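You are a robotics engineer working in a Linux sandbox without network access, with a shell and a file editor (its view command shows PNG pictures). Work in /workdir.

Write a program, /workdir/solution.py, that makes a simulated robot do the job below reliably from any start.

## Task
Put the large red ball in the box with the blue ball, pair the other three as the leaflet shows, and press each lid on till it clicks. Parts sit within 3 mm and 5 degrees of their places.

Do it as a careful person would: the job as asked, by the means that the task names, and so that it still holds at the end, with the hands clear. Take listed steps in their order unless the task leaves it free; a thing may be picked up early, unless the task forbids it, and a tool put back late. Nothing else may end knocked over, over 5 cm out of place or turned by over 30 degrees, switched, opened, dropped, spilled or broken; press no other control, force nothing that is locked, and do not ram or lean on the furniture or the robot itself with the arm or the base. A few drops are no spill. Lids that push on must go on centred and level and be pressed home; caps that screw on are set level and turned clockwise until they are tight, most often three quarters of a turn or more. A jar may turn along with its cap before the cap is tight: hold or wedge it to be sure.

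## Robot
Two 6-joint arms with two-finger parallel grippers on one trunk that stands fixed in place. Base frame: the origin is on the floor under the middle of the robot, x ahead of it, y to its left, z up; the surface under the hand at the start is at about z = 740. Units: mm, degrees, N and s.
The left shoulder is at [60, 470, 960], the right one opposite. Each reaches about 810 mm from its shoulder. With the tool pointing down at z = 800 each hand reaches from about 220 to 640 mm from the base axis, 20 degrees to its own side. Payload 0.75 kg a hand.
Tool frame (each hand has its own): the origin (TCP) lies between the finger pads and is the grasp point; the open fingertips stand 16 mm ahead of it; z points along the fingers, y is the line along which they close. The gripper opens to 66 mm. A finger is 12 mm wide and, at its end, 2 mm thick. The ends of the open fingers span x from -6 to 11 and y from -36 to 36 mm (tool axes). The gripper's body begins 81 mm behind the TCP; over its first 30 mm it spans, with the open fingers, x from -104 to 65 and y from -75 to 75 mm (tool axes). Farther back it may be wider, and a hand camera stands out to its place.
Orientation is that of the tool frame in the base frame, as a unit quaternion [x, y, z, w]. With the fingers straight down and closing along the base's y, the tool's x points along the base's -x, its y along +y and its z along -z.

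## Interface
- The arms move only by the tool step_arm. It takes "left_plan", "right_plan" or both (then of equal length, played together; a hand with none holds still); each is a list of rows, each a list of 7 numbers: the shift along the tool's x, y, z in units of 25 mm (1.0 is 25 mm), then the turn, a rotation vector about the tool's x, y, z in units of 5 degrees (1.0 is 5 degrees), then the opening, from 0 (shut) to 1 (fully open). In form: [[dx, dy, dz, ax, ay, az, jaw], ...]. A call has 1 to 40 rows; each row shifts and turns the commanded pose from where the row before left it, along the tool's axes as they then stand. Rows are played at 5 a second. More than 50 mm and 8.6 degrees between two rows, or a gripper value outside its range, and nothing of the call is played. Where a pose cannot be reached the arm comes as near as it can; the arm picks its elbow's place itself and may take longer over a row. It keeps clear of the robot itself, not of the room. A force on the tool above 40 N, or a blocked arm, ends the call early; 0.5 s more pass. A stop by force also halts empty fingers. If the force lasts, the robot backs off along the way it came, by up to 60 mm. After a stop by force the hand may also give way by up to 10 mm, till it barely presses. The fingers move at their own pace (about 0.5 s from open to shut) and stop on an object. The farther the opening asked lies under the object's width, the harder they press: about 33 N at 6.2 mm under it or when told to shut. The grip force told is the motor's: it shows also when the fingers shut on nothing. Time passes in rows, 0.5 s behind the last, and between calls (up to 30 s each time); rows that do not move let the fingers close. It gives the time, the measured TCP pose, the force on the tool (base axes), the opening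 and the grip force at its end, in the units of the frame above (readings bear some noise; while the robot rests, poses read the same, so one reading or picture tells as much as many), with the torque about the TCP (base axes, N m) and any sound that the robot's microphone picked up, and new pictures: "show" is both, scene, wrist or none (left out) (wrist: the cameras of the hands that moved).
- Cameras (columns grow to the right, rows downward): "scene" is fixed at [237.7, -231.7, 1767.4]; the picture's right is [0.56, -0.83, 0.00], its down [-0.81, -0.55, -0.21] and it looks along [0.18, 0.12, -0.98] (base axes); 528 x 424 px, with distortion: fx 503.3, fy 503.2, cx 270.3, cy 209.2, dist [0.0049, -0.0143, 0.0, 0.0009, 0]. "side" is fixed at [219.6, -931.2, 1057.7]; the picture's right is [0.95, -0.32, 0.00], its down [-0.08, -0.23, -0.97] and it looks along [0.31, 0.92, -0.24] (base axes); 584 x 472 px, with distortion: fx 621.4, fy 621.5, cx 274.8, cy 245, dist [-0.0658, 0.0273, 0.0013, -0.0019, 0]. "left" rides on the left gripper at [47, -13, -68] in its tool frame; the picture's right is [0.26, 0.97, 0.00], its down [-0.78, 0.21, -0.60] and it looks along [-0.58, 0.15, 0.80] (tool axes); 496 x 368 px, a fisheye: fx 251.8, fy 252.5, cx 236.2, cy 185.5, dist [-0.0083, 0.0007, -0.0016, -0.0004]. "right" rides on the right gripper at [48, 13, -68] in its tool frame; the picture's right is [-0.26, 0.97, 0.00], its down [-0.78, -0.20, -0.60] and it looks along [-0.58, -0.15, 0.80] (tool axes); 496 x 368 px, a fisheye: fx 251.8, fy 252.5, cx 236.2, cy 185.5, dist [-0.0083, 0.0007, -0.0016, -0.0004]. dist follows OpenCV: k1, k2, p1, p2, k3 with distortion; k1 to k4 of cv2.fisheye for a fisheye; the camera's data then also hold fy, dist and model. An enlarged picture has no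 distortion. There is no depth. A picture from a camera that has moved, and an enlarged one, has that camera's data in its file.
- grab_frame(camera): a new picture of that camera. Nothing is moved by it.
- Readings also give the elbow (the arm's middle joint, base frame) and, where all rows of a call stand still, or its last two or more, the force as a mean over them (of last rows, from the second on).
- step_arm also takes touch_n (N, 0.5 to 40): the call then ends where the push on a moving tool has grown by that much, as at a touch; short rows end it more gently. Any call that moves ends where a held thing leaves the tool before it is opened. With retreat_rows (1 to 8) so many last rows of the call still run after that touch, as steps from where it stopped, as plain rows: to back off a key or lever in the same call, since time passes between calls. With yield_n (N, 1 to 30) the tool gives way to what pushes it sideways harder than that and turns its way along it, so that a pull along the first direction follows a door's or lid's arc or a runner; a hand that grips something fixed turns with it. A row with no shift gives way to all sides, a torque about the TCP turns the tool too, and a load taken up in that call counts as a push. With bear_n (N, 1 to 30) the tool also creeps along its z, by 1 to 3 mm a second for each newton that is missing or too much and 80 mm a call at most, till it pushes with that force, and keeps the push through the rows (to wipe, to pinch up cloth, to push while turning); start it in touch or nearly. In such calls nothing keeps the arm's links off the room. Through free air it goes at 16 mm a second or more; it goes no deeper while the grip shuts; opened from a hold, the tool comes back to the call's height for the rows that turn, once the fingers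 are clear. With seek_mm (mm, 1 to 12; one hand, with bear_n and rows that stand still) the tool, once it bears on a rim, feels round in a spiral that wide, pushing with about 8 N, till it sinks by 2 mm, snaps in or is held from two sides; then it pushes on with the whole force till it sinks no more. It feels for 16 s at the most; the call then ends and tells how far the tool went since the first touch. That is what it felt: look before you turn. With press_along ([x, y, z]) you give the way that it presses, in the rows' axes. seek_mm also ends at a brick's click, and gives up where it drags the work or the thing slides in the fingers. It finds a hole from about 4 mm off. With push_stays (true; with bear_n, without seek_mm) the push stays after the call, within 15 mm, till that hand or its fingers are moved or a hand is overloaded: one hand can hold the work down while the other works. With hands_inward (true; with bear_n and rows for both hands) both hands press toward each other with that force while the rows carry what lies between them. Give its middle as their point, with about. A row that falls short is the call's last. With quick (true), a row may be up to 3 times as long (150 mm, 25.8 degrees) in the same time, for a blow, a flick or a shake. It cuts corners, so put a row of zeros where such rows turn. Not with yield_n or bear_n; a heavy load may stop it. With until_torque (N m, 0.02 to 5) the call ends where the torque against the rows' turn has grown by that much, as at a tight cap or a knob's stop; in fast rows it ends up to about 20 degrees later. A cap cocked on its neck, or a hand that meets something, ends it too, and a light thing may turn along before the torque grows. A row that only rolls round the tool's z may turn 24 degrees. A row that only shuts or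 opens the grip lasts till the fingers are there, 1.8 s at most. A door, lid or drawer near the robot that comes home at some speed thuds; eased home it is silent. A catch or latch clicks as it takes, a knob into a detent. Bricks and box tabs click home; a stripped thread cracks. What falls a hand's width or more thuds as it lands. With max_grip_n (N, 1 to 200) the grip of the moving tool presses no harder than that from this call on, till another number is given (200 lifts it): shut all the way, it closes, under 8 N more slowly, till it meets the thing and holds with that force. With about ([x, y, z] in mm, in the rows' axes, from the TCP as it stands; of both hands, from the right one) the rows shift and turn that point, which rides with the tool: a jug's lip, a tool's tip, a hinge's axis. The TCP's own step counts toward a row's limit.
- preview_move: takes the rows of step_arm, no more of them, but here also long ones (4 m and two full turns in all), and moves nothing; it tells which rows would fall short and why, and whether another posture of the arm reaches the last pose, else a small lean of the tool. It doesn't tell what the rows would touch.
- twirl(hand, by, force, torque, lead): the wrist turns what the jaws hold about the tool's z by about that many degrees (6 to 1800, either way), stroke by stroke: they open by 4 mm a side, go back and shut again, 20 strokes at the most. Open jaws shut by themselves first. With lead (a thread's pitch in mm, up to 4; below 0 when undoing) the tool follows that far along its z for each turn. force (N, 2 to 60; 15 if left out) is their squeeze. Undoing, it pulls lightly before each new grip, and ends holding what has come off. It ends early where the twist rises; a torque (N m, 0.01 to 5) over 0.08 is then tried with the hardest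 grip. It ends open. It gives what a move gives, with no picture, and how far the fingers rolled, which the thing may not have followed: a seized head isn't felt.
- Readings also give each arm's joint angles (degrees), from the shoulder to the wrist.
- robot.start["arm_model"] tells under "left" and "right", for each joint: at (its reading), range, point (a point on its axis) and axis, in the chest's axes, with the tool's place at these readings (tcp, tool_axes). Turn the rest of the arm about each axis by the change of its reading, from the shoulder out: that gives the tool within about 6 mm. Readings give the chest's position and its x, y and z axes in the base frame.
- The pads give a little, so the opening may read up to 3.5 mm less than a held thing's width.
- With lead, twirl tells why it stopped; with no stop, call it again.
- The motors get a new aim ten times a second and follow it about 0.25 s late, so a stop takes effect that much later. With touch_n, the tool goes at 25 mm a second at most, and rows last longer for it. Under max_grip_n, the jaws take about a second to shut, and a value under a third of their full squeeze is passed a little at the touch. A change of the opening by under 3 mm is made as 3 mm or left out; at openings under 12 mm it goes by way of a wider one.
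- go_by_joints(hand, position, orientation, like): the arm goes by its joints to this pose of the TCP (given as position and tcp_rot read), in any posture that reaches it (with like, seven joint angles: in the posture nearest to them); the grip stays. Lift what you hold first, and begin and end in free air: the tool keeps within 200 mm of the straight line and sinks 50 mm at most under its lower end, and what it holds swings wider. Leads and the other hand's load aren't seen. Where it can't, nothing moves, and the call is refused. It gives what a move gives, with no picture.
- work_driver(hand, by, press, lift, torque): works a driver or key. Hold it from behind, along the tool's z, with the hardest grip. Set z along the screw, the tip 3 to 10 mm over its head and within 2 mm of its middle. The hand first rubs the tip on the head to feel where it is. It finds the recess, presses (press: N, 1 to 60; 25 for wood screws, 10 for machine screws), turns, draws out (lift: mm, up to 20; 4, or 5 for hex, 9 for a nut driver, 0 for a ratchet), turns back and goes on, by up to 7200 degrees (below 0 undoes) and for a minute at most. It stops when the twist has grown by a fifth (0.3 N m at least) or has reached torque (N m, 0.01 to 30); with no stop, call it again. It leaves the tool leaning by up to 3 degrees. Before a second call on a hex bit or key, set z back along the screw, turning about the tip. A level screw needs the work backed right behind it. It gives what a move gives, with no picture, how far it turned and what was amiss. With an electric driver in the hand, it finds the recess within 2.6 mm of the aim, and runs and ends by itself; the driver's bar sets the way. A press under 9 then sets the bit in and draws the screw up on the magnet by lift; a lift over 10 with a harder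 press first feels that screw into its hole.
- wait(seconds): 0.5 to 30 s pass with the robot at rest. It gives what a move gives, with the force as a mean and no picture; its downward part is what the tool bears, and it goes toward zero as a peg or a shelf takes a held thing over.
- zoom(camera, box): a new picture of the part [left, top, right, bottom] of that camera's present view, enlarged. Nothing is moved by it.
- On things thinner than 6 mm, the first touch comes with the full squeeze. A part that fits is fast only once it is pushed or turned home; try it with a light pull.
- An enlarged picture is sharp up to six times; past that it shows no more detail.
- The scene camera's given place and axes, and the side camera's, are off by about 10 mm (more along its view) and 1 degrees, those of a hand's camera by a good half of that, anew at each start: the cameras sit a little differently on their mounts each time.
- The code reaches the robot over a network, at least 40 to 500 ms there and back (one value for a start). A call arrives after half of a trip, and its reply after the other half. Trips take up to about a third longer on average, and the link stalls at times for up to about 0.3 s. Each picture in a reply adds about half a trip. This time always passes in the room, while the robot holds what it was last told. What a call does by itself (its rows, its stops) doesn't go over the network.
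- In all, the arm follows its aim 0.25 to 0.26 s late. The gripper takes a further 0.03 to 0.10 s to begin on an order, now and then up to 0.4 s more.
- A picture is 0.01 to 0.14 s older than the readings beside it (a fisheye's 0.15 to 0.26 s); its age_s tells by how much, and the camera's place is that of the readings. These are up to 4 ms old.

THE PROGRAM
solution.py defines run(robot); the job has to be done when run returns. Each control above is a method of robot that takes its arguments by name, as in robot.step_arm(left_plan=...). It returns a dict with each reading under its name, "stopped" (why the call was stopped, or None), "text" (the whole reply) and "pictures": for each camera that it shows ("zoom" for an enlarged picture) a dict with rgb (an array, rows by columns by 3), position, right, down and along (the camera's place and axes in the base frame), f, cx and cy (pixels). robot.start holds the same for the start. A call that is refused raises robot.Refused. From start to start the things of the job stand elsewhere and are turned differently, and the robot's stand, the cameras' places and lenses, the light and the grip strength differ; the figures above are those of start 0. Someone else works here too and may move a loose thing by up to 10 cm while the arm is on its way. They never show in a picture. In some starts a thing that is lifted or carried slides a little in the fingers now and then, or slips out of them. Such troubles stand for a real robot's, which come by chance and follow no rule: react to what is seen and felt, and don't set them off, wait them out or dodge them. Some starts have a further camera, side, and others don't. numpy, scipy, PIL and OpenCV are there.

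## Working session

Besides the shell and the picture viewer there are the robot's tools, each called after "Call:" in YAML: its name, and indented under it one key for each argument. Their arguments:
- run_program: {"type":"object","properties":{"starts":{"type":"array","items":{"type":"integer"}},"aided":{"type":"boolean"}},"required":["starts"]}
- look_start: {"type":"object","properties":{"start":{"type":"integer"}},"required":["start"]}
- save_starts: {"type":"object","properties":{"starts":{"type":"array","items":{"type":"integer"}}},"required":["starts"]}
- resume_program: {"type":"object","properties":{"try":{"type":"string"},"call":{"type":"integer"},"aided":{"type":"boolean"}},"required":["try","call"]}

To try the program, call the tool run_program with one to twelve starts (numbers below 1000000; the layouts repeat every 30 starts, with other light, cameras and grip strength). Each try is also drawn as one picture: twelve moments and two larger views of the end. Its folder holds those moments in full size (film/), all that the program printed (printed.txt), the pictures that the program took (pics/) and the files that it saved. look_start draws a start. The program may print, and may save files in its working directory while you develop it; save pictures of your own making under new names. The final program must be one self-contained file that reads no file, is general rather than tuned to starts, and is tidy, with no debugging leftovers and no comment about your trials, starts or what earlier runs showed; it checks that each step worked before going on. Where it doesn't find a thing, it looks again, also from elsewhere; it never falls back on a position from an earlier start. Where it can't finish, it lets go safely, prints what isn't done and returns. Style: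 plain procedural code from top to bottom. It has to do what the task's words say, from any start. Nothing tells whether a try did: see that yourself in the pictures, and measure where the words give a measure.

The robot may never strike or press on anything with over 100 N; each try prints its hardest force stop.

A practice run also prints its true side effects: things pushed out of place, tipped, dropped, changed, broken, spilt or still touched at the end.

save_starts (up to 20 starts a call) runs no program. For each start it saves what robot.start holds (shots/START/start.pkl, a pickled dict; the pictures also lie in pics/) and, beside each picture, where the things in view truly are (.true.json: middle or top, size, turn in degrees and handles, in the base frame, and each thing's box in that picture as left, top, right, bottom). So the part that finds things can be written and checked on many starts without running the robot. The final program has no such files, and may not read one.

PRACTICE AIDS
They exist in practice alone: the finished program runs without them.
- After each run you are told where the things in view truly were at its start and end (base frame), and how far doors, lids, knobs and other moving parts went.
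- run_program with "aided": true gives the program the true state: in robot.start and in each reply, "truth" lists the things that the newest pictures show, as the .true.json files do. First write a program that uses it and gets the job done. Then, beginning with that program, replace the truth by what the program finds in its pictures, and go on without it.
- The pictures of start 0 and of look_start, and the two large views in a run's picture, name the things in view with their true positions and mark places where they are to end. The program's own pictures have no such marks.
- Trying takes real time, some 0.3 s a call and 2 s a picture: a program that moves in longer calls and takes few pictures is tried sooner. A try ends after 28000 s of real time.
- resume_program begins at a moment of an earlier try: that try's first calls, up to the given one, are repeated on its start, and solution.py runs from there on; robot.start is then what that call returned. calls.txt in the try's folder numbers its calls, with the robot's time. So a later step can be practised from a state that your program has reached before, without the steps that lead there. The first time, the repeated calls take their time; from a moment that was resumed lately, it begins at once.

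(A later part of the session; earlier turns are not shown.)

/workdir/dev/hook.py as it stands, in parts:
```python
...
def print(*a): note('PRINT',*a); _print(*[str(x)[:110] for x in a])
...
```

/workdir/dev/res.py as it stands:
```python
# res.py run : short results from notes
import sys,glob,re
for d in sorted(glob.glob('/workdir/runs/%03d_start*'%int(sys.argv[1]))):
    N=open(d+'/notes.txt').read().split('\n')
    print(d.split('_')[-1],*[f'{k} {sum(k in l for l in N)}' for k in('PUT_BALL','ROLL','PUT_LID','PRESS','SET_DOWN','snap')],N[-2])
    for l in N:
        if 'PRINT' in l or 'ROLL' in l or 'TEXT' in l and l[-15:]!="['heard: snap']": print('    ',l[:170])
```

View /workdir/tmp/m.png

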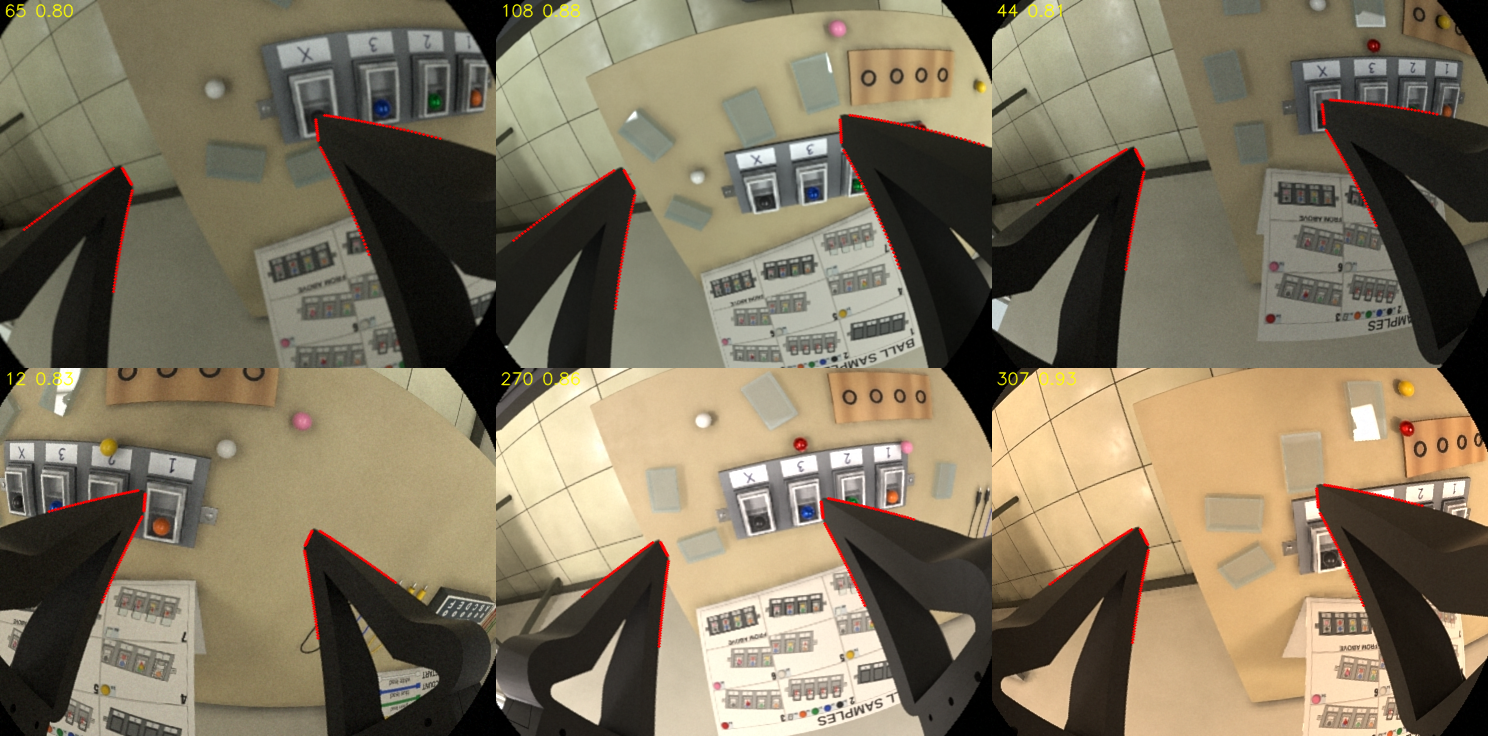

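Call:
run_program:
  starts: [50,108,217,240,270,307,71,96,57,55,116,122]
  aided: true

```text
start 50: the program ran to its end; ended at 823 s after 333 calls; force stops 0; side effects: none; picture: runs/041_start50/film.png
truly, at the start (base frame, mm): sample box middle [485.0, 230.0, 759.0], turned -90.0 degrees; large ball middle [502.0, 230.0, 763.0], turned -90.0 degrees; sample box middle [485.0, 150.0, 759.0], turned -90.0 degrees; large ball middle [502.0, 150.0, 763.0], turned -90.0 degrees; sample box middle [485.0, 70.0, 759.0], turned -90.0 degrees; large ball middle [502.0, 70.0, 763.0], turned -90.0 degrees; sample box middle [485.0, -10.0, 759.0], turned -90.0 degrees; large ball middle [502.0, -10.0, 763.0], turned -90.0 degrees; large ball middle [578.0, 144.0, 751.0], turned -131.0 degrees; large ball middle [571.0, 299.0, 751.0], turned -43.0 degrees; large ball middle [535.0, 363.0, 751.0], turned -49.0 degrees; large ball middle [410.0, 399.0, 751.0], turned 23.0 degrees; box lid middle [337.0, 80.0, 749.0], turned -173.0 degrees; box lid middle [306.0, -127.0, 749.0], turned 46.0 degrees; box lid middle [350.0, -28.0, 749.0], turned 88.0 degrees; box lid middle [624.0, -119.0, 749.0], turned -4.0 degrees
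truly, at the end (base frame, mm): sample box middle [485.0, 230.0, 759.0], turned -90.0 degrees; large ball middle [501.0, 230.0, 763.0], turned -90.0 degrees; sample box middle [485.0, 150.0, 759.0], turned -90.0 degrees; large ball middle [502.0, 150.0, 763.0], turned -90.0 degrees; sample box middle [485.0, 70.0, 759.0], turned -90.0 degrees; large ball middle [501.0, 71.0, 763.0], turned -90.0 degrees; sample box middle [485.0, -10.0, 759.0], turned -90.0 degrees; large ball middle [502.0, -9.0, 763.0], turned -90.0 degrees; large ball middle [468.0, 230.0, 763.0], turned -42.0 degrees; large ball middle [468.0, 151.0, 763.0], turned 163.0 degrees; large ball middle [467.0, 70.0, 763.0], turned 156.0 degrees; large ball middle [469.0, -9.0, 763.0], turned 176.0 degrees; box lid middle [485.0, 150.0, 772.0], turned 90.0 degrees; box lid middle [485.0, 70.0, 772.0], turned 90.0 degrees; box lid middle [485.0, 230.0, 772.0], turned 90.0 degrees; box lid middle [485.0, -9.0, 773.0], turned -90.0 degrees
Trying again: a lid is not where it was

start 108: the program ran to its end; ended at 949 s after 357 calls; force stops 0; side effects: none; picture: runs/041_start108/film.png
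truly, at the start (base frame, mm): sample box middle [535.0, 80.0, 759.0], turned -90.0 degrees; large ball middle [552.0, 80.0, 763.0], turned -90.0 degrees; sample box middle [535.0, 0.0, 759.0], turned -90.0 degrees; large ball middle [552.0, 0.0, 763.0], turned -90.0 degrees; sample box middle [535.0, -80.0, 759.0], turned -90.0 degrees; large ball middle [552.0, -80.0, 763.0], turned -90.0 degrees; sample box middle [535.0, -160.0, 759.0], turned -90.0 degrees; large ball middle [552.0, -160.0, 763.0], turned -90.0 degrees; large ball middle [487.0, -254.0, 751.0], turned 145.0 degrees; large ball middle [399.0, 268.0, 751.0], turned -137.0 degrees; large ball middle [468.0, 115.0, 759.0], turned -147.0 degrees; large ball middle [308.0, -24.0, 751.0], turned 90.0 degrees; box lid middle [377.0, -61.0, 749.0], turned -81.0 degrees; box lid middle [411.0, -156.0, 749.0], turned -79.0 degrees; box lid middle [400.0, -306.0, 749.0], turned 118.0 degrees; box lid middle [560.0, -298.0, 749.0], turned -42.0 degrees
truly, at the end (base frame, mm): sample box middle [535.0, 80.0, 759.0], turned -90.0 degrees; large ball middle [551.0, 80.0, 763.0], turned -90.0 degrees; sample box middle [535.0, 0.0, 759.0], turned -90.0 degrees; large ball middle [551.0, -1.0, 763.0], turned -90.0 degrees; sample box middle [535.0, -80.0, 759.0], turned -90.0 degrees; large ball middle [551.0, -80.0, 763.0], turned -90.0 degrees; sample box middle [535.0, -160.0, 759.0], turned -90.0 degrees; large ball middle [551.0, -160.0, 763.0], turned -90.0 degrees; large ball middle [518.0, 80.0, 763.0], turned -9.0 degrees; large ball middle [518.0, 0.0, 763.0], turned 17.0 degrees; large ball middle [519.0, -80.0, 763.0], turned -94.0 degrees; large ball middle [517.0, -160.0, 763.0], turned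 -121.0 degrees; box lid middle [535.0, 80.0, 772.0], turned -90.0 degrees; box lid middle [535.0, -160.0, 772.0], turned 90.0 degrees; box lid middle [535.0, -80.0, 772.0], turned -90.0 degrees; box lid middle [535.0, 0.0, 773.0], turned -90.0 degrees
Trying again: left arm: stopped in row 5 (left hand): the held thing left the tool; the commanded pose is now

start 217: the program ran to its end; ended at 905 s after 357 calls; force stops 0; side effects: none; picture: runs/041_start217/film.png
truly, at the start (base frame, mm): sample box middle [535.0, 130.0, 759.0], turned -90.0 degrees; large ball middle [552.0, 130.0, 763.0], turned -90.0 degrees; sample box middle [535.0, 50.0, 759.0], turned -90.0 degrees; large ball middle [552.0, 50.0, 763.0], turned -90.0 degrees; sample box middle [535.0, -30.0, 759.0], turned -90.0 degrees; large ball middle [552.0, -30.0, 763.0], turned -90.0 degrees; sample box middle [535.0, -110.0, 759.0], turned -90.0 degrees; large ball middle [552.0, -110.0, 763.0], turned -90.0 degrees; large ball middle [608.0, -59.0, 751.0], turned -149.0 degrees; large ball middle [323.0, 24.0, 751.0], turned 6.0 degrees; large ball middle [377.0, 15.0, 757.0], turned -68.0 degrees; large ball middle [298.0, 129.0, 751.0], turned 116.0 degrees; box lid middle [352.0, -42.0, 749.0], turned -90.0 degrees; box lid middle [409.0, -135.0, 749.0], turned -93.0 degrees; box lid middle [460.0, -232.0, 749.0], turned -15.0 degrees; box lid middle [548.0, -234.0, 749.0], turned 22.0 degrees
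truly, at the end (base frame, mm): sample box middle [535.0, 130.0, 759.0], turned -90.0 degrees; large ball middle [552.0, 130.0, 763.0], turned -90.0 degrees; sample box middle [535.0, 50.0, 759.0], turned -90.0 degrees; large ball middle [552.0, 50.0, 763.0], turned -90.0 degrees; sample box middle [535.0, -30.0, 759.0], turned -90.0 degrees; large ball middle [551.0, -30.0, 763.0], turned -90.0 degrees; sample box middle [535.0, -110.0, 759.0], turned -90.0 degrees; large ball middle [551.0, -110.0, 763.0], turned -90.0 degrees; large ball middle [519.0, 130.0, 763.0], turned 46.0 degrees; large ball middle [520.0, 50.0, 763.0], turned 156.0 degrees; large ball middle [518.0, -31.0, 763.0], turned -67.0 degrees; large ball middle [518.0, -109.0, 763.0], turned -156.0 degrees; box lid middle [535.0, 130.0, 772.0], turned -90.0 degrees; box lid middle [535.0, 50.0, 772.0], turned -90.0 degrees; box lid middle [535.0, -30.0, 772.0], turned -90.0 degrees; box lid middle [535.0, -110.0, 773.0], turned -90.0 degrees
Trying again: a lid is not where it was

start 240: the program ran to its end; ended at 761 s after 308 calls; force stops 0; side effects: none; picture: runs/041_start240/film.png
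truly, at the start (base frame, mm): sample box middle [485.0, 30.0, 759.0], turned -90.0 degrees; large ball middle [502.0, 30.0, 763.0], turned -90.0 degrees; sample box middle [485.0, -50.0, 759.0], turned -90.0 degrees; large ball middle [502.0, -50.0, 763.0], turned -90.0 degrees; sample box middle [485.0, -130.0, 759.0], turned -90.0 degrees; large ball middle [502.0, -130.0, 763.0], turned -90.0 degrees; sample box middle [485.0, -210.0, 759.0], turned -90.0 degrees; large ball middle [502.0, -210.0, 763.0], turned -90.0 degrees; large ball middle [326.0, -252.0, 751.0], turned 107.0 degrees; large ball middle [266.0, -34.0, 751.0], turned -162.0 degrees; large ball middle [393.0, -124.0, 751.0], turned -92.0 degrees; large ball middle [416.0, 63.0, 759.0], turned 115.0 degrees; box lid middle [492.0, 176.0, 749.0], turned -94.0 degrees; box lid middle [320.0, -156.0, 749.0], turned -69.0 degrees; box lid middle [413.0, -344.0, 749.0], turned 77.0 degrees; box lid middle [529.0, -318.0, 749.0], turned 5.0 degrees
truly, at the end (base frame, mm): sample box middle [485.0, 30.0, 759.0], turned -90.0 degrees; large ball middle [501.0, 31.0, 763.0], turned -90.0 degrees; sample box middle [485.0, -50.0, 759.0], turned -90.0 degrees; large ball middle [501.0, -50.0, 763.0], turned -90.0 degrees; sample box middle [485.0, -130.0, 759.0], turned -90.0 degrees; large ball middle [501.0, -130.0, 763.0], turned -90.0 degrees; sample box middle [485.0, -210.0, 759.0], turned -90.0 degrees; large ball middle [501.0, -210.0, 763.0], turned -90.0 degrees; large ball middle [468.0, 31.0, 763.0], turned -44.0 degrees; large ball middle [468.0, -50.0, 763.0], turned -9.0 degrees; large ball middle [468.0, -131.0, 763.0], turned 58.0 degrees; large ball middle [468.0, -210.0, 763.0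], turned -132.0 degrees; box lid middle [485.0, 30.0, 772.0], turned -90.0 degrees; box lid middle [485.0, -50.0, 773.0], turned 90.0 degrees; box lid middle [484.0, -131.0, 773.0], turned -90.0 degrees; box lid middle [485.0, -210.0, 772.0], turned 90.0 degrees

start 270: the program ran to its end; ended at 712 s after 297 calls; force stops 0; side effects: none; picture: runs/041_start270/film.png
truly, at the start (base frame, mm): sample box middle [485.0, 30.0, 759.0], turned -90.0 degrees; large ball middle [502.0, 30.0, 763.0], turned -90.0 degrees; sample box middle [485.0, -50.0, 759.0], turned -90.0 degrees; large ball middle [502.0, -50.0, 763.0], turned -90.0 degrees; sample box middle [485.0, -130.0, 759.0], turned -90.0 degrees; large ball middle [502.0, -130.0, 763.0], turned -90.0 degrees; sample box middle [485.0, -210.0, 759.0], turned -90.0 degrees; large ball middle [502.0, -210.0, 763.0], turned -90.0 degrees; large ball middle [326.0, -252.0, 751.0], turned 107.0 degrees; large ball middle [266.0, -34.0, 751.0], turned -162.0 degrees; large ball middle [393.0, -124.0, 751.0], turned -92.0 degrees; large ball middle [416.0, 63.0, 759.0], turned 115.0 degrees; box lid middle [492.0, 176.0, 749.0], turned -94.0 degrees; box lid middle [320.0, -156.0, 749.0], turned -69.0 degrees; box lid middle [413.0, -344.0, 749.0], turned 77.0 degrees; box lid middle [529.0, -318.0, 749.0], turned 5.0 degrees
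truly, at the end (base frame, mm): sample box middle [485.0, 30.0, 759.0], turned -90.0 degrees; large ball middle [501.0, 30.0, 763.0], turned -90.0 degrees; sample box middle [485.0, -50.0, 759.0], turned -90.0 degrees; large ball middle [501.0, -50.0, 763.0], turned -90.0 degrees; sample box middle [485.0, -130.0, 759.0], turned -90.0 degrees; large ball middle [501.0, -130.0, 763.0], turned -90.0 degrees; sample box middle [485.0, -210.0, 759.0], turned -90.0 degrees; large ball middle [501.0, -210.0, 763.0], turned -90.0 degrees; large ball middle [468.0, 30.0, 763.0], turned -44.0 degrees; large ball middle [468.0, -49.0, 763.0], turned -9.0 degrees; large ball middle [468.0, -130.0, 763.0], turned 58.0 degrees; large ball middle [469.0, -210.0, 763.0], turned -133.0 degrees; box lid middle [485.0, 30.0, 772.0], turned -90.0 degrees; box lid middle [485.0, -130.0, 772.0], turned 90.0 degrees; box lid middle [485.0, -50.0, 772.0], turned -90.0 degrees; box lid middle [485.0, -210.0, 772.0], turned 90.0 degrees

start 307: the program ran to its end; ended at 986 s after 343 calls; force stops 0; side effects: none; picture: runs/041_start307/film.png
truly, at the start (base frame, mm): sample box middle [535.0, 130.0, 759.0], turned -90.0 degrees; large ball middle [552.0, 130.0, 763.0], turned -90.0 degrees; sample box middle [535.0, 50.0, 759.0], turned -90.0 degrees; large ball middle [552.0, 50.0, 763.0], turned -90.0 degrees; sample box middle [535.0, -30.0, 759.0], turned -90.0 degrees; large ball middle [552.0, -30.0, 763.0], turned -90.0 degrees; sample box middle [535.0, -110.0, 759.0], turned -90.0 degrees; large ball middle [552.0, -110.0, 763.0], turned -90.0 degrees; large ball middle [608.0, -59.0, 751.0], turned -149.0 degrees; large ball middle [323.0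, 24.0, 751.0], turned 6.0 degrees; large ball middle [377.0, 15.0, 757.0], turned -68.0 degrees; large ball middle [298.0, 129.0, 751.0], turned 116.0 degrees; box lid middle [352.0, -42.0, 749.0], turned -90.0 degrees; box lid middle [409.0, -135.0, 749.0], turned -93.0 degrees; box lid middle [460.0, -232.0, 749.0], turned -15.0 degrees; box lid middle [548.0, -234.0, 749.0], turned 22.0 degrees
truly, at the end (base frame, mm): sample box middle [535.0, 130.0, 759.0], turned -90.0 degrees; large ball middle [551.0, 131.0, 763.0], turned -90.0 degrees; sample box middle [535.0, 50.0, 759.0], turned -90.0 degrees; large ball middle [551.0, 50.0, 763.0], turned -90.0 degrees; sample box middle [535.0, -30.0, 759.0], turned -90.0 degrees; large ball middle [551.0, -31.0, 763.0], turned -90.0 degrees; sample box middle [535.0, -110.0, 759.0], turned -90.0 degrees; large ball middle [551.0, -111.0, 763.0], turned -90.0 degrees; large ball middle [518.0, 131.0, 763.0], turned 28.0 degrees; large ball middle [518.0, 50.0, 763.0], turned 157.0 degrees; large ball middle [518.0, -31.0, 763.0], turned -125.0 degrees; large ball middle [518.0, -111.0, 763.0], turned -143.0 degrees; box lid middle [535.0, 130.0, 772.0], turned -90.0 degrees; box lid middle [535.0, 50.0, 772.0], turned -90.0 degrees; box lid middle [535.0, -30.0, 772.0], turned -90.0 degrees; box lid middle [535.0, -111.0, 773.0], turned -90.0 degrees

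start 71: the program ran to its end; ended at 818 s after 323 calls; force stops 0; side effects: none; picture: runs/041_start71/film.png
truly, at the start (base frame, mm): sample box middle [435.0, 80.0, 759.0], turned -90.0 degrees; large ball middle [452.0, 80.0, 763.0], turned -90.0 degrees; sample box middle [435.0, 0.0, 759.0], turned -90.0 degrees; large ball middle [452.0, 0.0, 763.0], turned -90.0 degrees; sample box middle [435.0, -80.0, 759.0], turned -90.0 degrees; large ball middle [452.0, -80.0, 763.0], turned -90.0 degrees; sample box middle [435.0, -160.0, 759.0], turned -90.0 degrees; large ball middle [452.0, -160.0, 763.0], turned -90.0 degrees; large ball middle [526.0, -6.0, 751.0], turned 113.0 degrees; large ball middle [272.0, 277.0, 751.0], turned -134.0 degrees; large ball middle [485.0, 158.0, 751.0], turned 59.0 degrees; large ball middle [436.0, 141.0, 757.0], turned -34.0 degrees; box lid middle [295.0, -63.0, 749.0], turned -105.0 degrees; box lid middle [293.0, -173.0, 749.0], turned -72.0 degrees; box lid middle [301.0, -280.0, 749.0], turned -18.0 degrees; box lid middle [463.0, -288.0, 749.0], turned -2.0 degrees
truly, at the end (base frame, mm): sample box middle [435.0, 80.0, 759.0], turned -90.0 degrees; large ball middle [452.0, 79.0, 763.0], turned -90.0 degrees; sample box middle [435.0, 0.0, 759.0], turned -90.0 degrees; large ball middle [451.0, 0.0, 763.0], turned -90.0 degrees; sample box middle [435.0, -80.0, 759.0], turned -90.0 degrees; large ball middle [451.0, -80.0, 763.0], turned -90.0 degrees; sample box middle [435.0, -160.0, 759.0], turned -90.0 degrees; large ball middle [451.0, -161.0, 763.0], turned -90.0 degrees; large ball middle [420.0, 80.0, 763.0], turned 83.0 degrees; large ball middle [418.0, 0.0, 763.0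], turned 20.0 degrees; large ball middle [417.0, -80.0, 763.0], turned -147.0 degrees; large ball middle [418.0, -160.0, 763.0], turned 43.0 degrees; box lid middle [435.0, 80.0, 772.0], turned 90.0 degrees; box lid middle [435.0, -80.0, 772.0], turned 90.0 degrees; box lid middle [435.0, -160.0, 772.0], turned -90.0 degrees; box lid middle [435.0, 0.0, 772.0], turned -90.0 degrees

start 96: the program ran to its end; ended at 802 s after 317 calls; force stops 0; side effects: none; picture: runs/041_start96/film.png
truly, at the start (base frame, mm): sample box middle [485.0, 80.0, 759.0], turned -90.0 degrees; large ball middle [501.0, 80.0, 763.0], turned -90.0 degrees; sample box middle [485.0, 0.0, 759.0], turned -90.0 degrees; large ball middle [502.0, 0.0, 763.0], turned -90.0 degrees; sample box middle [485.0, -80.0, 759.0], turned -90.0 degrees; large ball middle [502.0, -80.0, 763.0], turned -90.0 degrees; sample box middle [485.0, -160.0, 759.0], turned -90.0 degrees; large ball middle [502.0, -160.0, 763.0], turned -90.0 degrees; large ball middle [381.0, 99.0, 751.0], turned 151.0 degrees; large ball middle [359.0, 267.0, 751.0], turned 122.0 degrees; large ball middle [276.0, -104.0, 751.0], turned 132.0 degrees; large ball middle [556.0, -176.0, 751.0], turned 163.0 degrees; box lid middle [356.0, -91.0, 749.0], turned -71.0 degrees; box lid middle [340.0, -211.0, 749.0], turned -61.0 degrees; box lid middle [305.0, -313.0, 749.0], turned -65.0 degrees; box lid middle [546.0, -287.0, 749.0], turned 174.0 degrees
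truly, at the end (base frame, mm): sample box middle [485.0, 80.0, 759.0], turned -90.0 degrees; large ball middle [501.0, 80.0, 763.0], turned -90.0 degrees; sample box middle [485.0, 0.0, 759.0], turned -90.0 degrees; large ball middle [502.0, 1.0, 763.0], turned -90.0 degrees; sample box middle [485.0, -80.0, 759.0], turned -90.0 degrees; large ball middle [501.0, -80.0, 763.0], turned -90.0 degrees; sample box middle [485.0, -160.0, 759.0], turned -90.0 degrees; large ball middle [501.0, -160.0, 763.0], turned -90.0 degrees; large ball middle [468.0, 81.0, 763.0], turned -71.0 degrees; large ball middle [469.0, 1.0, 763.0], turned -91.0 degrees; large ball middle [468.0, -80.0, 763.0], turned -82.0 degrees; large ball middle [468.0, -161.0, 763.0], turned 129.0 degrees; box lid middle [485.0, -160.0, 772.0], turned 90.0 degrees; box lid middle [485.0, -80.0, 772.0], turned 90.0 degrees; box lid middle [485.0, 80.0, 773.0], turned 90.0 degrees; box lid middle [485.0, 0.0, 772.0], turned 90.0 degrees

start 57: the program ran to its end; ended at 793 s after 343 calls; force stops 0; side effects: none; picture: runs/041_start57/film.png
truly, at the start (base frame, mm): sample box middle [485.0, 180.0, 759.0], turned -90.0 degrees; large ball middle [502.0, 180.0, 763.0], turned -90.0 degrees; sample box middle [485.0, 100.0, 759.0], turned -90.0 degrees; large ball middle [502.0, 100.0, 763.0], turned -90.0 degrees; sample box middle [485.0, 20.0, 759.0], turned -90.0 degrees; large ball middle [502.0, 20.0, 763.0], turned -90.0 degrees; sample box middle [485.0, -60.0, 759.0], turned -90.0 degrees; large ball middle [502.0, -60.0, 763.0], turned -90.0 degrees; large ball middle [439.0, 281.0, 751.0], turned 48.0 degrees; large ball middle [573.0, 132.0, 751.0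], turned -39.0 degrees; large ball middle [413.0, 8.0, 759.0], turned -23.0 degrees; large ball middle [270.0, 132.0, 751.0], turned -154.0 degrees; box lid middle [312.0, 41.0, 749.0], turned 87.0 degrees; box lid middle [321.0, -75.0, 749.0], turned 81.0 degrees; box lid middle [323.0, -181.0, 749.0], turned 81.0 degrees; box lid middle [462.0, -174.0, 749.0], turned 59.0 degrees
truly, at the end (base frame, mm): sample box middle [485.0, 180.0, 759.0], turned -90.0 degrees; large ball middle [501.0, 180.0, 763.0], turned -89.0 degrees; sample box middle [485.0, 100.0, 759.0], turned -90.0 degrees; large ball middle [501.0, 100.0, 763.0], turned -90.0 degrees; sample box middle [485.0, 20.0, 759.0], turned -90.0 degrees; large ball middle [502.0, 20.0, 763.0], turned -90.0 degrees; sample box middle [485.0, -60.0, 759.0], turned -90.0 degrees; large ball middle [501.0, -60.0, 763.0], turned -90.0 degrees; large ball middle [468.0, 180.0, 763.0], turned 84.0 degrees; large ball middle [467.0, 101.0, 763.0], turned 52.0 degrees; large ball middle [469.0, 21.0, 763.0], turned -23.0 degrees; large ball middle [467.0, -60.0, 763.0], turned -165.0 degrees; box lid middle [485.0, 180.0, 772.0], turned -90.0 degrees; box lid middle [484.0, 101.0, 773.0], turned 90.0 degrees; box lid middle [486.0, 21.0, 773.0], turned -90.0 degrees; box lid middle [485.0, -60.0, 772.0], turned -90.0 degrees
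Trying again: a lid is not where it was

start 55: the program ran to its end; ended at 1017 s after 382 calls; force stops 0; side effects: none; picture: runs/041_start55/film.png
truly, at the start (base frame, mm): sample box middle [485.0, 130.0, 759.0], turned -90.0 degrees; large ball middle [502.0, 130.0, 763.0], turned -90.0 degrees; sample box middle [485.0, 50.0, 759.0], turned -90.0 degrees; large ball middle [502.0, 50.0, 763.0], turned -90.0 degrees; sample box middle [485.0, -30.0, 759.0], turned -90.0 degrees; large ball middle [502.0, -30.0, 763.0], turned -90.0 degrees; sample box middle [485.0, -110.0, 759.0], turned -90.0 degrees; large ball middle [502.0, -110.0, 763.0], turned -90.0 degrees; large ball middle [571.0, -77.0, 751.0], turned -138.0 degrees; large ball middle [411.0, 86.0, 759.0], turned 129.0 degrees; large ball middle [483.0, -201.0, 751.0], turned -38.0 degrees; large ball middle [318.0, 219.0, 759.0], turned -146.0 degrees; box lid middle [344.0, -28.0, 749.0], turned 164.0 degrees; box lid middle [301.0, -136.0, 749.0], turned -101.0 degrees; box lid middle [316.0, -237.0, 749.0], turned 104.0 degrees; box lid middle [567.0, -239.0, 749.0], turned 19.0 degrees
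truly, at the end (base frame, mm): sample box middle [485.0, 130.0, 759.0], turned -90.0 degrees; large ball middle [501.0, 131.0, 763.0], turned -90.0 degrees; sample box middle [485.0, 50.0, 759.0], turned -90.0 degrees; large ball middle [502.0, 50.0, 763.0], turned -90.0 degrees; sample box middle [484.0, -30.0, 759.0], turned -90.0 degrees; large ball middle [501.0, -30.0, 763.0], turned -90.0 degrees; sample box middle [485.0, -110.0, 759.0], turned -90.0 degrees; large ball middle [502.0, -110.0, 763.0], turned -90.0 degrees; large ball middle [469.0, 131.0, 763.0], turned 49.0 degrees; large ball middle [469.0, 49.0, 763.0], turned -25.0 degrees; large ball middle [467.0, -30.0, 763.0], turned 126.0 degrees; large ball middle [468.0, -110.0, 763.0], turned 4.0 degrees; box lid middle [485.0, 130.0, 772.0], turned -90.0 degrees; box lid middle [485.0, -110.0, 773.0], turned -90.0 degrees; box lid middle [486.0, 49.0, 773.0], turned 90.0 degrees; box lid middle [484.0, -30.0, 772.0], turned -90.0 degrees

start 116: the program ran to its end; ended at 922 s after 340 calls; force stops 0; side effects: none; picture: runs/041_start116/film.png
truly, at the start (base frame, mm): sample box middle [535.0, 180.0, 759.0], turned -90.0 degrees; large ball middle [552.0, 180.0, 763.0], turned -90.0 degrees; sample box middle [535.0, 100.0, 759.0], turned -90.0 degrees; large ball middle [552.0, 100.0, 763.0], turned -90.0 degrees; sample box middle [535.0, 20.0, 759.0], turned -90.0 degrees; large ball middle [552.0, 20.0, 763.0], turned -90.0 degrees; sample box middle [535.0, -60.0, 759.0], turned -90.0 degrees; large ball middle [552.0, -60.0, 763.0], turned -90.0 degrees; large ball middle [498.0, 327.0, 751.0], turned -173.0 degrees; large ball middle [478.0, 275.0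, 751.0], turned 164.0 degrees; large ball middle [324.0, 43.0, 751.0], turned -1.0 degrees; large ball middle [619.0, 34.0, 751.0], turned -1.0 degrees; box lid middle [394.0, 24.0, 749.0], turned -107.0 degrees; box lid middle [405.0, -108.0, 749.0], turned -76.0 degrees; box lid middle [317.0, -167.0, 749.0], turned -176.0 degrees; box lid middle [549.0, -195.0, 749.0], turned -139.0 degrees
truly, at the end (base frame, mm): sample box middle [535.0, 180.0, 759.0], turned -90.0 degrees; large ball middle [551.0, 180.0, 763.0], turned -90.0 degrees; sample box middle [535.0, 100.0, 759.0], turned -90.0 degrees; large ball middle [551.0, 100.0, 763.0], turned -90.0 degrees; sample box middle [535.0, 20.0, 759.0], turned -90.0 degrees; large ball middle [551.0, 20.0, 763.0], turned -90.0 degrees; sample box middle [535.0, -60.0, 759.0], turned -90.0 degrees; large ball middle [551.0, -60.0, 763.0], turned -91.0 degrees; large ball middle [518.0, 181.0, 763.0], turned 38.0 degrees; large ball middle [518.0, 99.0, 763.0], turned 12.0 degrees; large ball middle [518.0, 21.0, 763.0], turned -60.0 degrees; large ball middle [518.0, -60.0, 763.0], turned -10.0 degrees; box lid middle [534.0, 100.0, 773.0], turned -90.0 degrees; box lid middle [535.0, -60.0, 772.0], turned -90.0 degrees; box lid middle [535.0, 180.0, 772.0], turned -90.0 degrees; box lid middle [535.0, 20.0, 772.0], turned 90.0 degrees

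start 122: the program ran to its end; ended at 793 s after 297 calls; force stops 0; side effects: none; picture: runs/041_start122/film.png
truly, at the start (base frame, mm): sample box middle [485.0, 230.0, 759.0], turned -90.0 degrees; large ball middle [501.0, 230.0, 763.0], turned -90.0 degrees; sample box middle [485.0, 150.0, 759.0], turned -90.0 degrees; large ball middle [501.0, 150.0, 763.0], turned -90.0 degrees; sample box middle [485.0, 70.0, 759.0], turned -90.0 degrees; large ball middle [501.0, 70.0, 763.0], turned -90.0 degrees; sample box middle [485.0, -10.0, 759.0], turned -90.0 degrees; large ball middle [502.0, -10.0, 763.0], turned -90.0 degrees; large ball middle [601.0, 136.0, 751.0], turned 173.0 degrees; large ball middle [456.0, 318.0, 751.0], turned 45.0 degrees; large ball middle [310.0, 66.0, 751.0], turned -170.0 degrees; large ball middle [297.0, -34.0, 751.0], turned -11.0 degrees; box lid middle [508.0, -143.0, 749.0], turned -99.0 degrees; box lid middle [371.0, 16.0, 749.0], turned -9.0 degrees; box lid middle [322.0, -145.0, 749.0], turned -24.0 degrees; box lid middle [421.0, -109.0, 749.0], turned 176.0 degrees
truly, at the end (base frame, mm): sample box middle [485.0, 230.0, 759.0], turned -90.0 degrees; large ball middle [501.0, 230.0, 763.0], turned -89.0 degrees; sample box middle [485.0, 151.0, 759.0], turned -90.0 degrees; large ball middle [501.0, 150.0, 763.0], turned -90.0 degrees; sample box middle [484.0, 71.0, 759.0], turned -90.0 degrees; large ball middle [501.0, 71.0, 763.0], turned -90.0 degrees; sample box middle [485.0, -10.0, 759.0], turned -90.0 degrees; large ball middle [501.0, -10.0, 763.0], turned -90.0 degrees; large ball middle [468.0, 230.0, 763.0], turned 22.0 degrees; large ball middle [468.0, 151.0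, 763.0], turned -101.0 degrees; large ball middle [468.0, 71.0, 763.0], turned 42.0 degrees; large ball middle [467.0, -9.0, 763.0], turned -163.0 degrees; box lid middle [485.0, -10.0, 772.0], turned -90.0 degrees; box lid middle [485.0, 230.0, 772.0], turned -90.0 degrees; box lid middle [484.0, 71.0, 772.0], turned 90.0 degrees; box lid middle [485.0, 151.0, 772.0], turned -90.0 degrees
```

```bash
cd /workdir; python3 dev/res.py 41;  grep -v "  lid 0\.\|sight" runs/041_start108/notes.txt | grep -B8 -A5 "TEXT.*left the tool" | cut -c1-200; python3 - <<'E'
import glob,re
import numpy as np
from collections import Counter
C=Counter()
for d in sorted(glob.glob('/workdir/runs/041*')+glob.glob('/workdir/runs/038*')):
    N=open(d+'/notes.txt').read().split('\n')
    for i,l in enumerate(N):
        if 'snap' in l:
            m=re.search(r'push (\d+)',N[i+1]); C[m[1] if m else N[i-1].split()[1]+'>'+N[i+1].split()[1]]+=1
print(C)
E
```

```text
start108 PUT_BALL 4 ROLL 0 PUT_LID 5 PRESS 4 SET_DOWN 1 snap 4 [357] cpu 96.82
     [309] TEXT ['stopped in row 5 (left hand): the held thing left the tool; the commanded pose is now the measured one']
     [309] PRINT Trying again: left arm: stopped in row 5 (left hand): the held thing left the tool; the commanded pose is now the measured one
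start116 PUT_BALL 4 ROLL 0 PUT_LID 4 PRESS 4 SET_DOWN 1 snap 4 [340] cpu 65.65
start122 PUT_BALL 4 ROLL 0 PUT_LID 4 PRESS 4 SET_DOWN 0 snap 4 [297] cpu 82.78
start217 PUT_BALL 4 ROLL 1 PUT_LID 4 PRESS 4 SET_DOWN 1 snap 4 [357] cpu 88.36
     [168] ROLL pink
     [315] PRINT Trying again: a lid is not where it was
start240 PUT_BALL 4 ROLL 0 PUT_LID 4 PRESS 4 SET_DOWN 0 snap 4 [308] cpu 65.26
start270 PUT_BALL 4 ROLL 0 PUT_LID 4 PRESS 4 SET_DOWN 0 snap 4 [297] cpu 62.22
start307 PUT_BALL 4 ROLL 0 PUT_LID 4 PRESS 4 SET_DOWN 2 snap 4 [343] cpu 100.05
start50 PUT_BALL 4 ROLL 0 PUT_LID 4 PRESS 4 SET_DOWN 0 snap 4 [333] cpu 92.78
     [164] PRINT Trying again: a lid is not where it was
start55 PUT_BALL 4 ROLL 0 PUT_LID 4 PRESS 4 SET_DOWN 2 snap 4 [382] cpu 86.03
start57 PUT_BALL 4 ROLL 0 PUT_LID 4 PRESS 4 SET_DOWN 0 snap 4 [343] cpu 81.73
     [165] PRINT Trying again: a lid is not where it was
start71 PUT_BALL 4 ROLL 0 PUT_LID 4 PRESS 4 SET_DOWN 1 snap 4 [323] cpu 74.41
start96 PUT_BALL 4 ROLL 0 PUT_LID 4 PRESS 4 SET_DOWN 1 snap 4 [317] cpu 76.43
[298] LIDS [393. -39. 750. 9.]
[298] PICK_LID left [393. -39. 750.] [2. -1.] q [-63. 72. 36. 11. 60. 103.]
[302] lid 0.93 [393. -38. 748.] [0. 1. -1.8 -0. -0.2 0. ]
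[305] lid 0.90 [393. -38. 748.] [0.1 0. -0.3 0.2 0.2 0. ]
[305] settle 0 [1.4 -1.2 0.4 -0.4 -0.3 -0. ]
[307] grip 48.00 30.70
[308] lid 0.90 [393. -39. 772.] [-1. 0.5 -0.1 -0. 0.1 0.3]
[308] PUT_LID left [553. 101. 771.] [2. -1.] q [-40. 66. 45. 3. 54. 138.]
[309] TEXT ['stopped in row 5 (left hand): the held thing left the tool; the commanded pose is now the measured one']
[309] PRINT Trying again: left arm: stopped in row 5 (left hand): the held thing left the tool; the commanded pose is now the measured one
[313] lid 0.66 [393. -43. 750.] [-1.5 -3.1 0.1 0. -0. -2.3]
[313] lid 0.22 [814. -387. 749.] [-0.6 -4. -0.1 0. -0. 3.4]
[313] LIDS [393. -43. 750. 10.]
[314] lid 0.66 [393. -43. 750.] [-1.5 -3.2 0.1 0. -0. -2.2]
Counter({'19': 59, 'ball>touch': 12, '4': 4, '14': 1})
```

```bash
cd /workdir && cat src/p*.py > tmp/final.py && python3 - <<'E'
import ast,re
s=open('/workdir/tmp/final.py').read(); t=ast.parse(s)
print(len(s.split('\n')),'lines; long:',[i+1 for i,l in enumerate(s.split('\n')) if len(l)>120], 'trailing:',[i+1 for i,l in enumerate(s.split('\n')) if l!=l.rstrip()])
names=[n.id for n in ast.walk(t) if isinstance(n,ast.Name) and isinstance(n.ctx,ast.Load)]
for n in t.body:
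    if isinstance(n,ast.FunctionDef):
        if n.name not in names: print('unused func',n.name)
        loc={x.id for x in ast.walk(n) if isinstance(x,ast.Name) and isinstance(x.ctx,ast.Store)}|{a.arg for a in n.args.args}
        used={x.id for x in ast.walk(n) if isinstance(x,ast.Name) and isinstance(x.ctx,ast.Load)}
        if loc-used-{'_'}: print('unused local',n.name,loc-used-{'_'})
    elif isinstance(n,ast.Assign):
        for x in ast.walk(n):
            if isinstance(x,ast.Name) and isinstance(x.ctx,ast.Store) and x.id not in names: print('unused const',x.id)
print(re.findall(r'\n\n\n\n+',s), [m.start() for m in re.finditer(r'[^\n]\n\ndef |[^\n]\ndef ',s)])
print([l for l in s.split('\n') if l.startswith('#')])
E
python3 -m pyflakes tmp/final.py 2>&1 | head
```

```text
1747 lines; long: [] trailing: []
unused const _
unused func tilt
unused func run
[] [2372, 4149, 8341, 19180, 33744, 39768, 47563, 52108, 61829, 64790, 67558, 73090, 79641]
["# The leaflet's steps in their order: (loose ball, the boxed ball that it joins).", '# Sizes in mm. Heights on the rack are counted from the table.', '# The arms: widest opening, the frame between the fingertips, and figures for the six joints in degrees.', "# Planning: the fingertips' height on their way, and the cost of a pose that is at a limit.", '# Tints under white light, each scaled to its largest channel.', '# ---------------------------------------------------------------- poses', '# ---------------------------------------------------------------- cameras', '# ---------------------------------------------------------------- edge models and their fit', '# ---------------------------------------------------------------- finding things in a picture', "# ----------------------------------------------------------------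 the arms' model", '# ---------------------------------------------------------------- moving', '# ---------------------------------------------------------------- looking', '# ---------------------------------------------------------------- planning', '# ---------------------------------------------------------------- searching', '# ---------------------------------------------------------------- handling', '# ---------------------------------------------------------------- the balls', '# ---------------------------------------------------------------- the lids', '# ---------------------------------------------------------------- the job']
python3.13: No module named pyflakes
```

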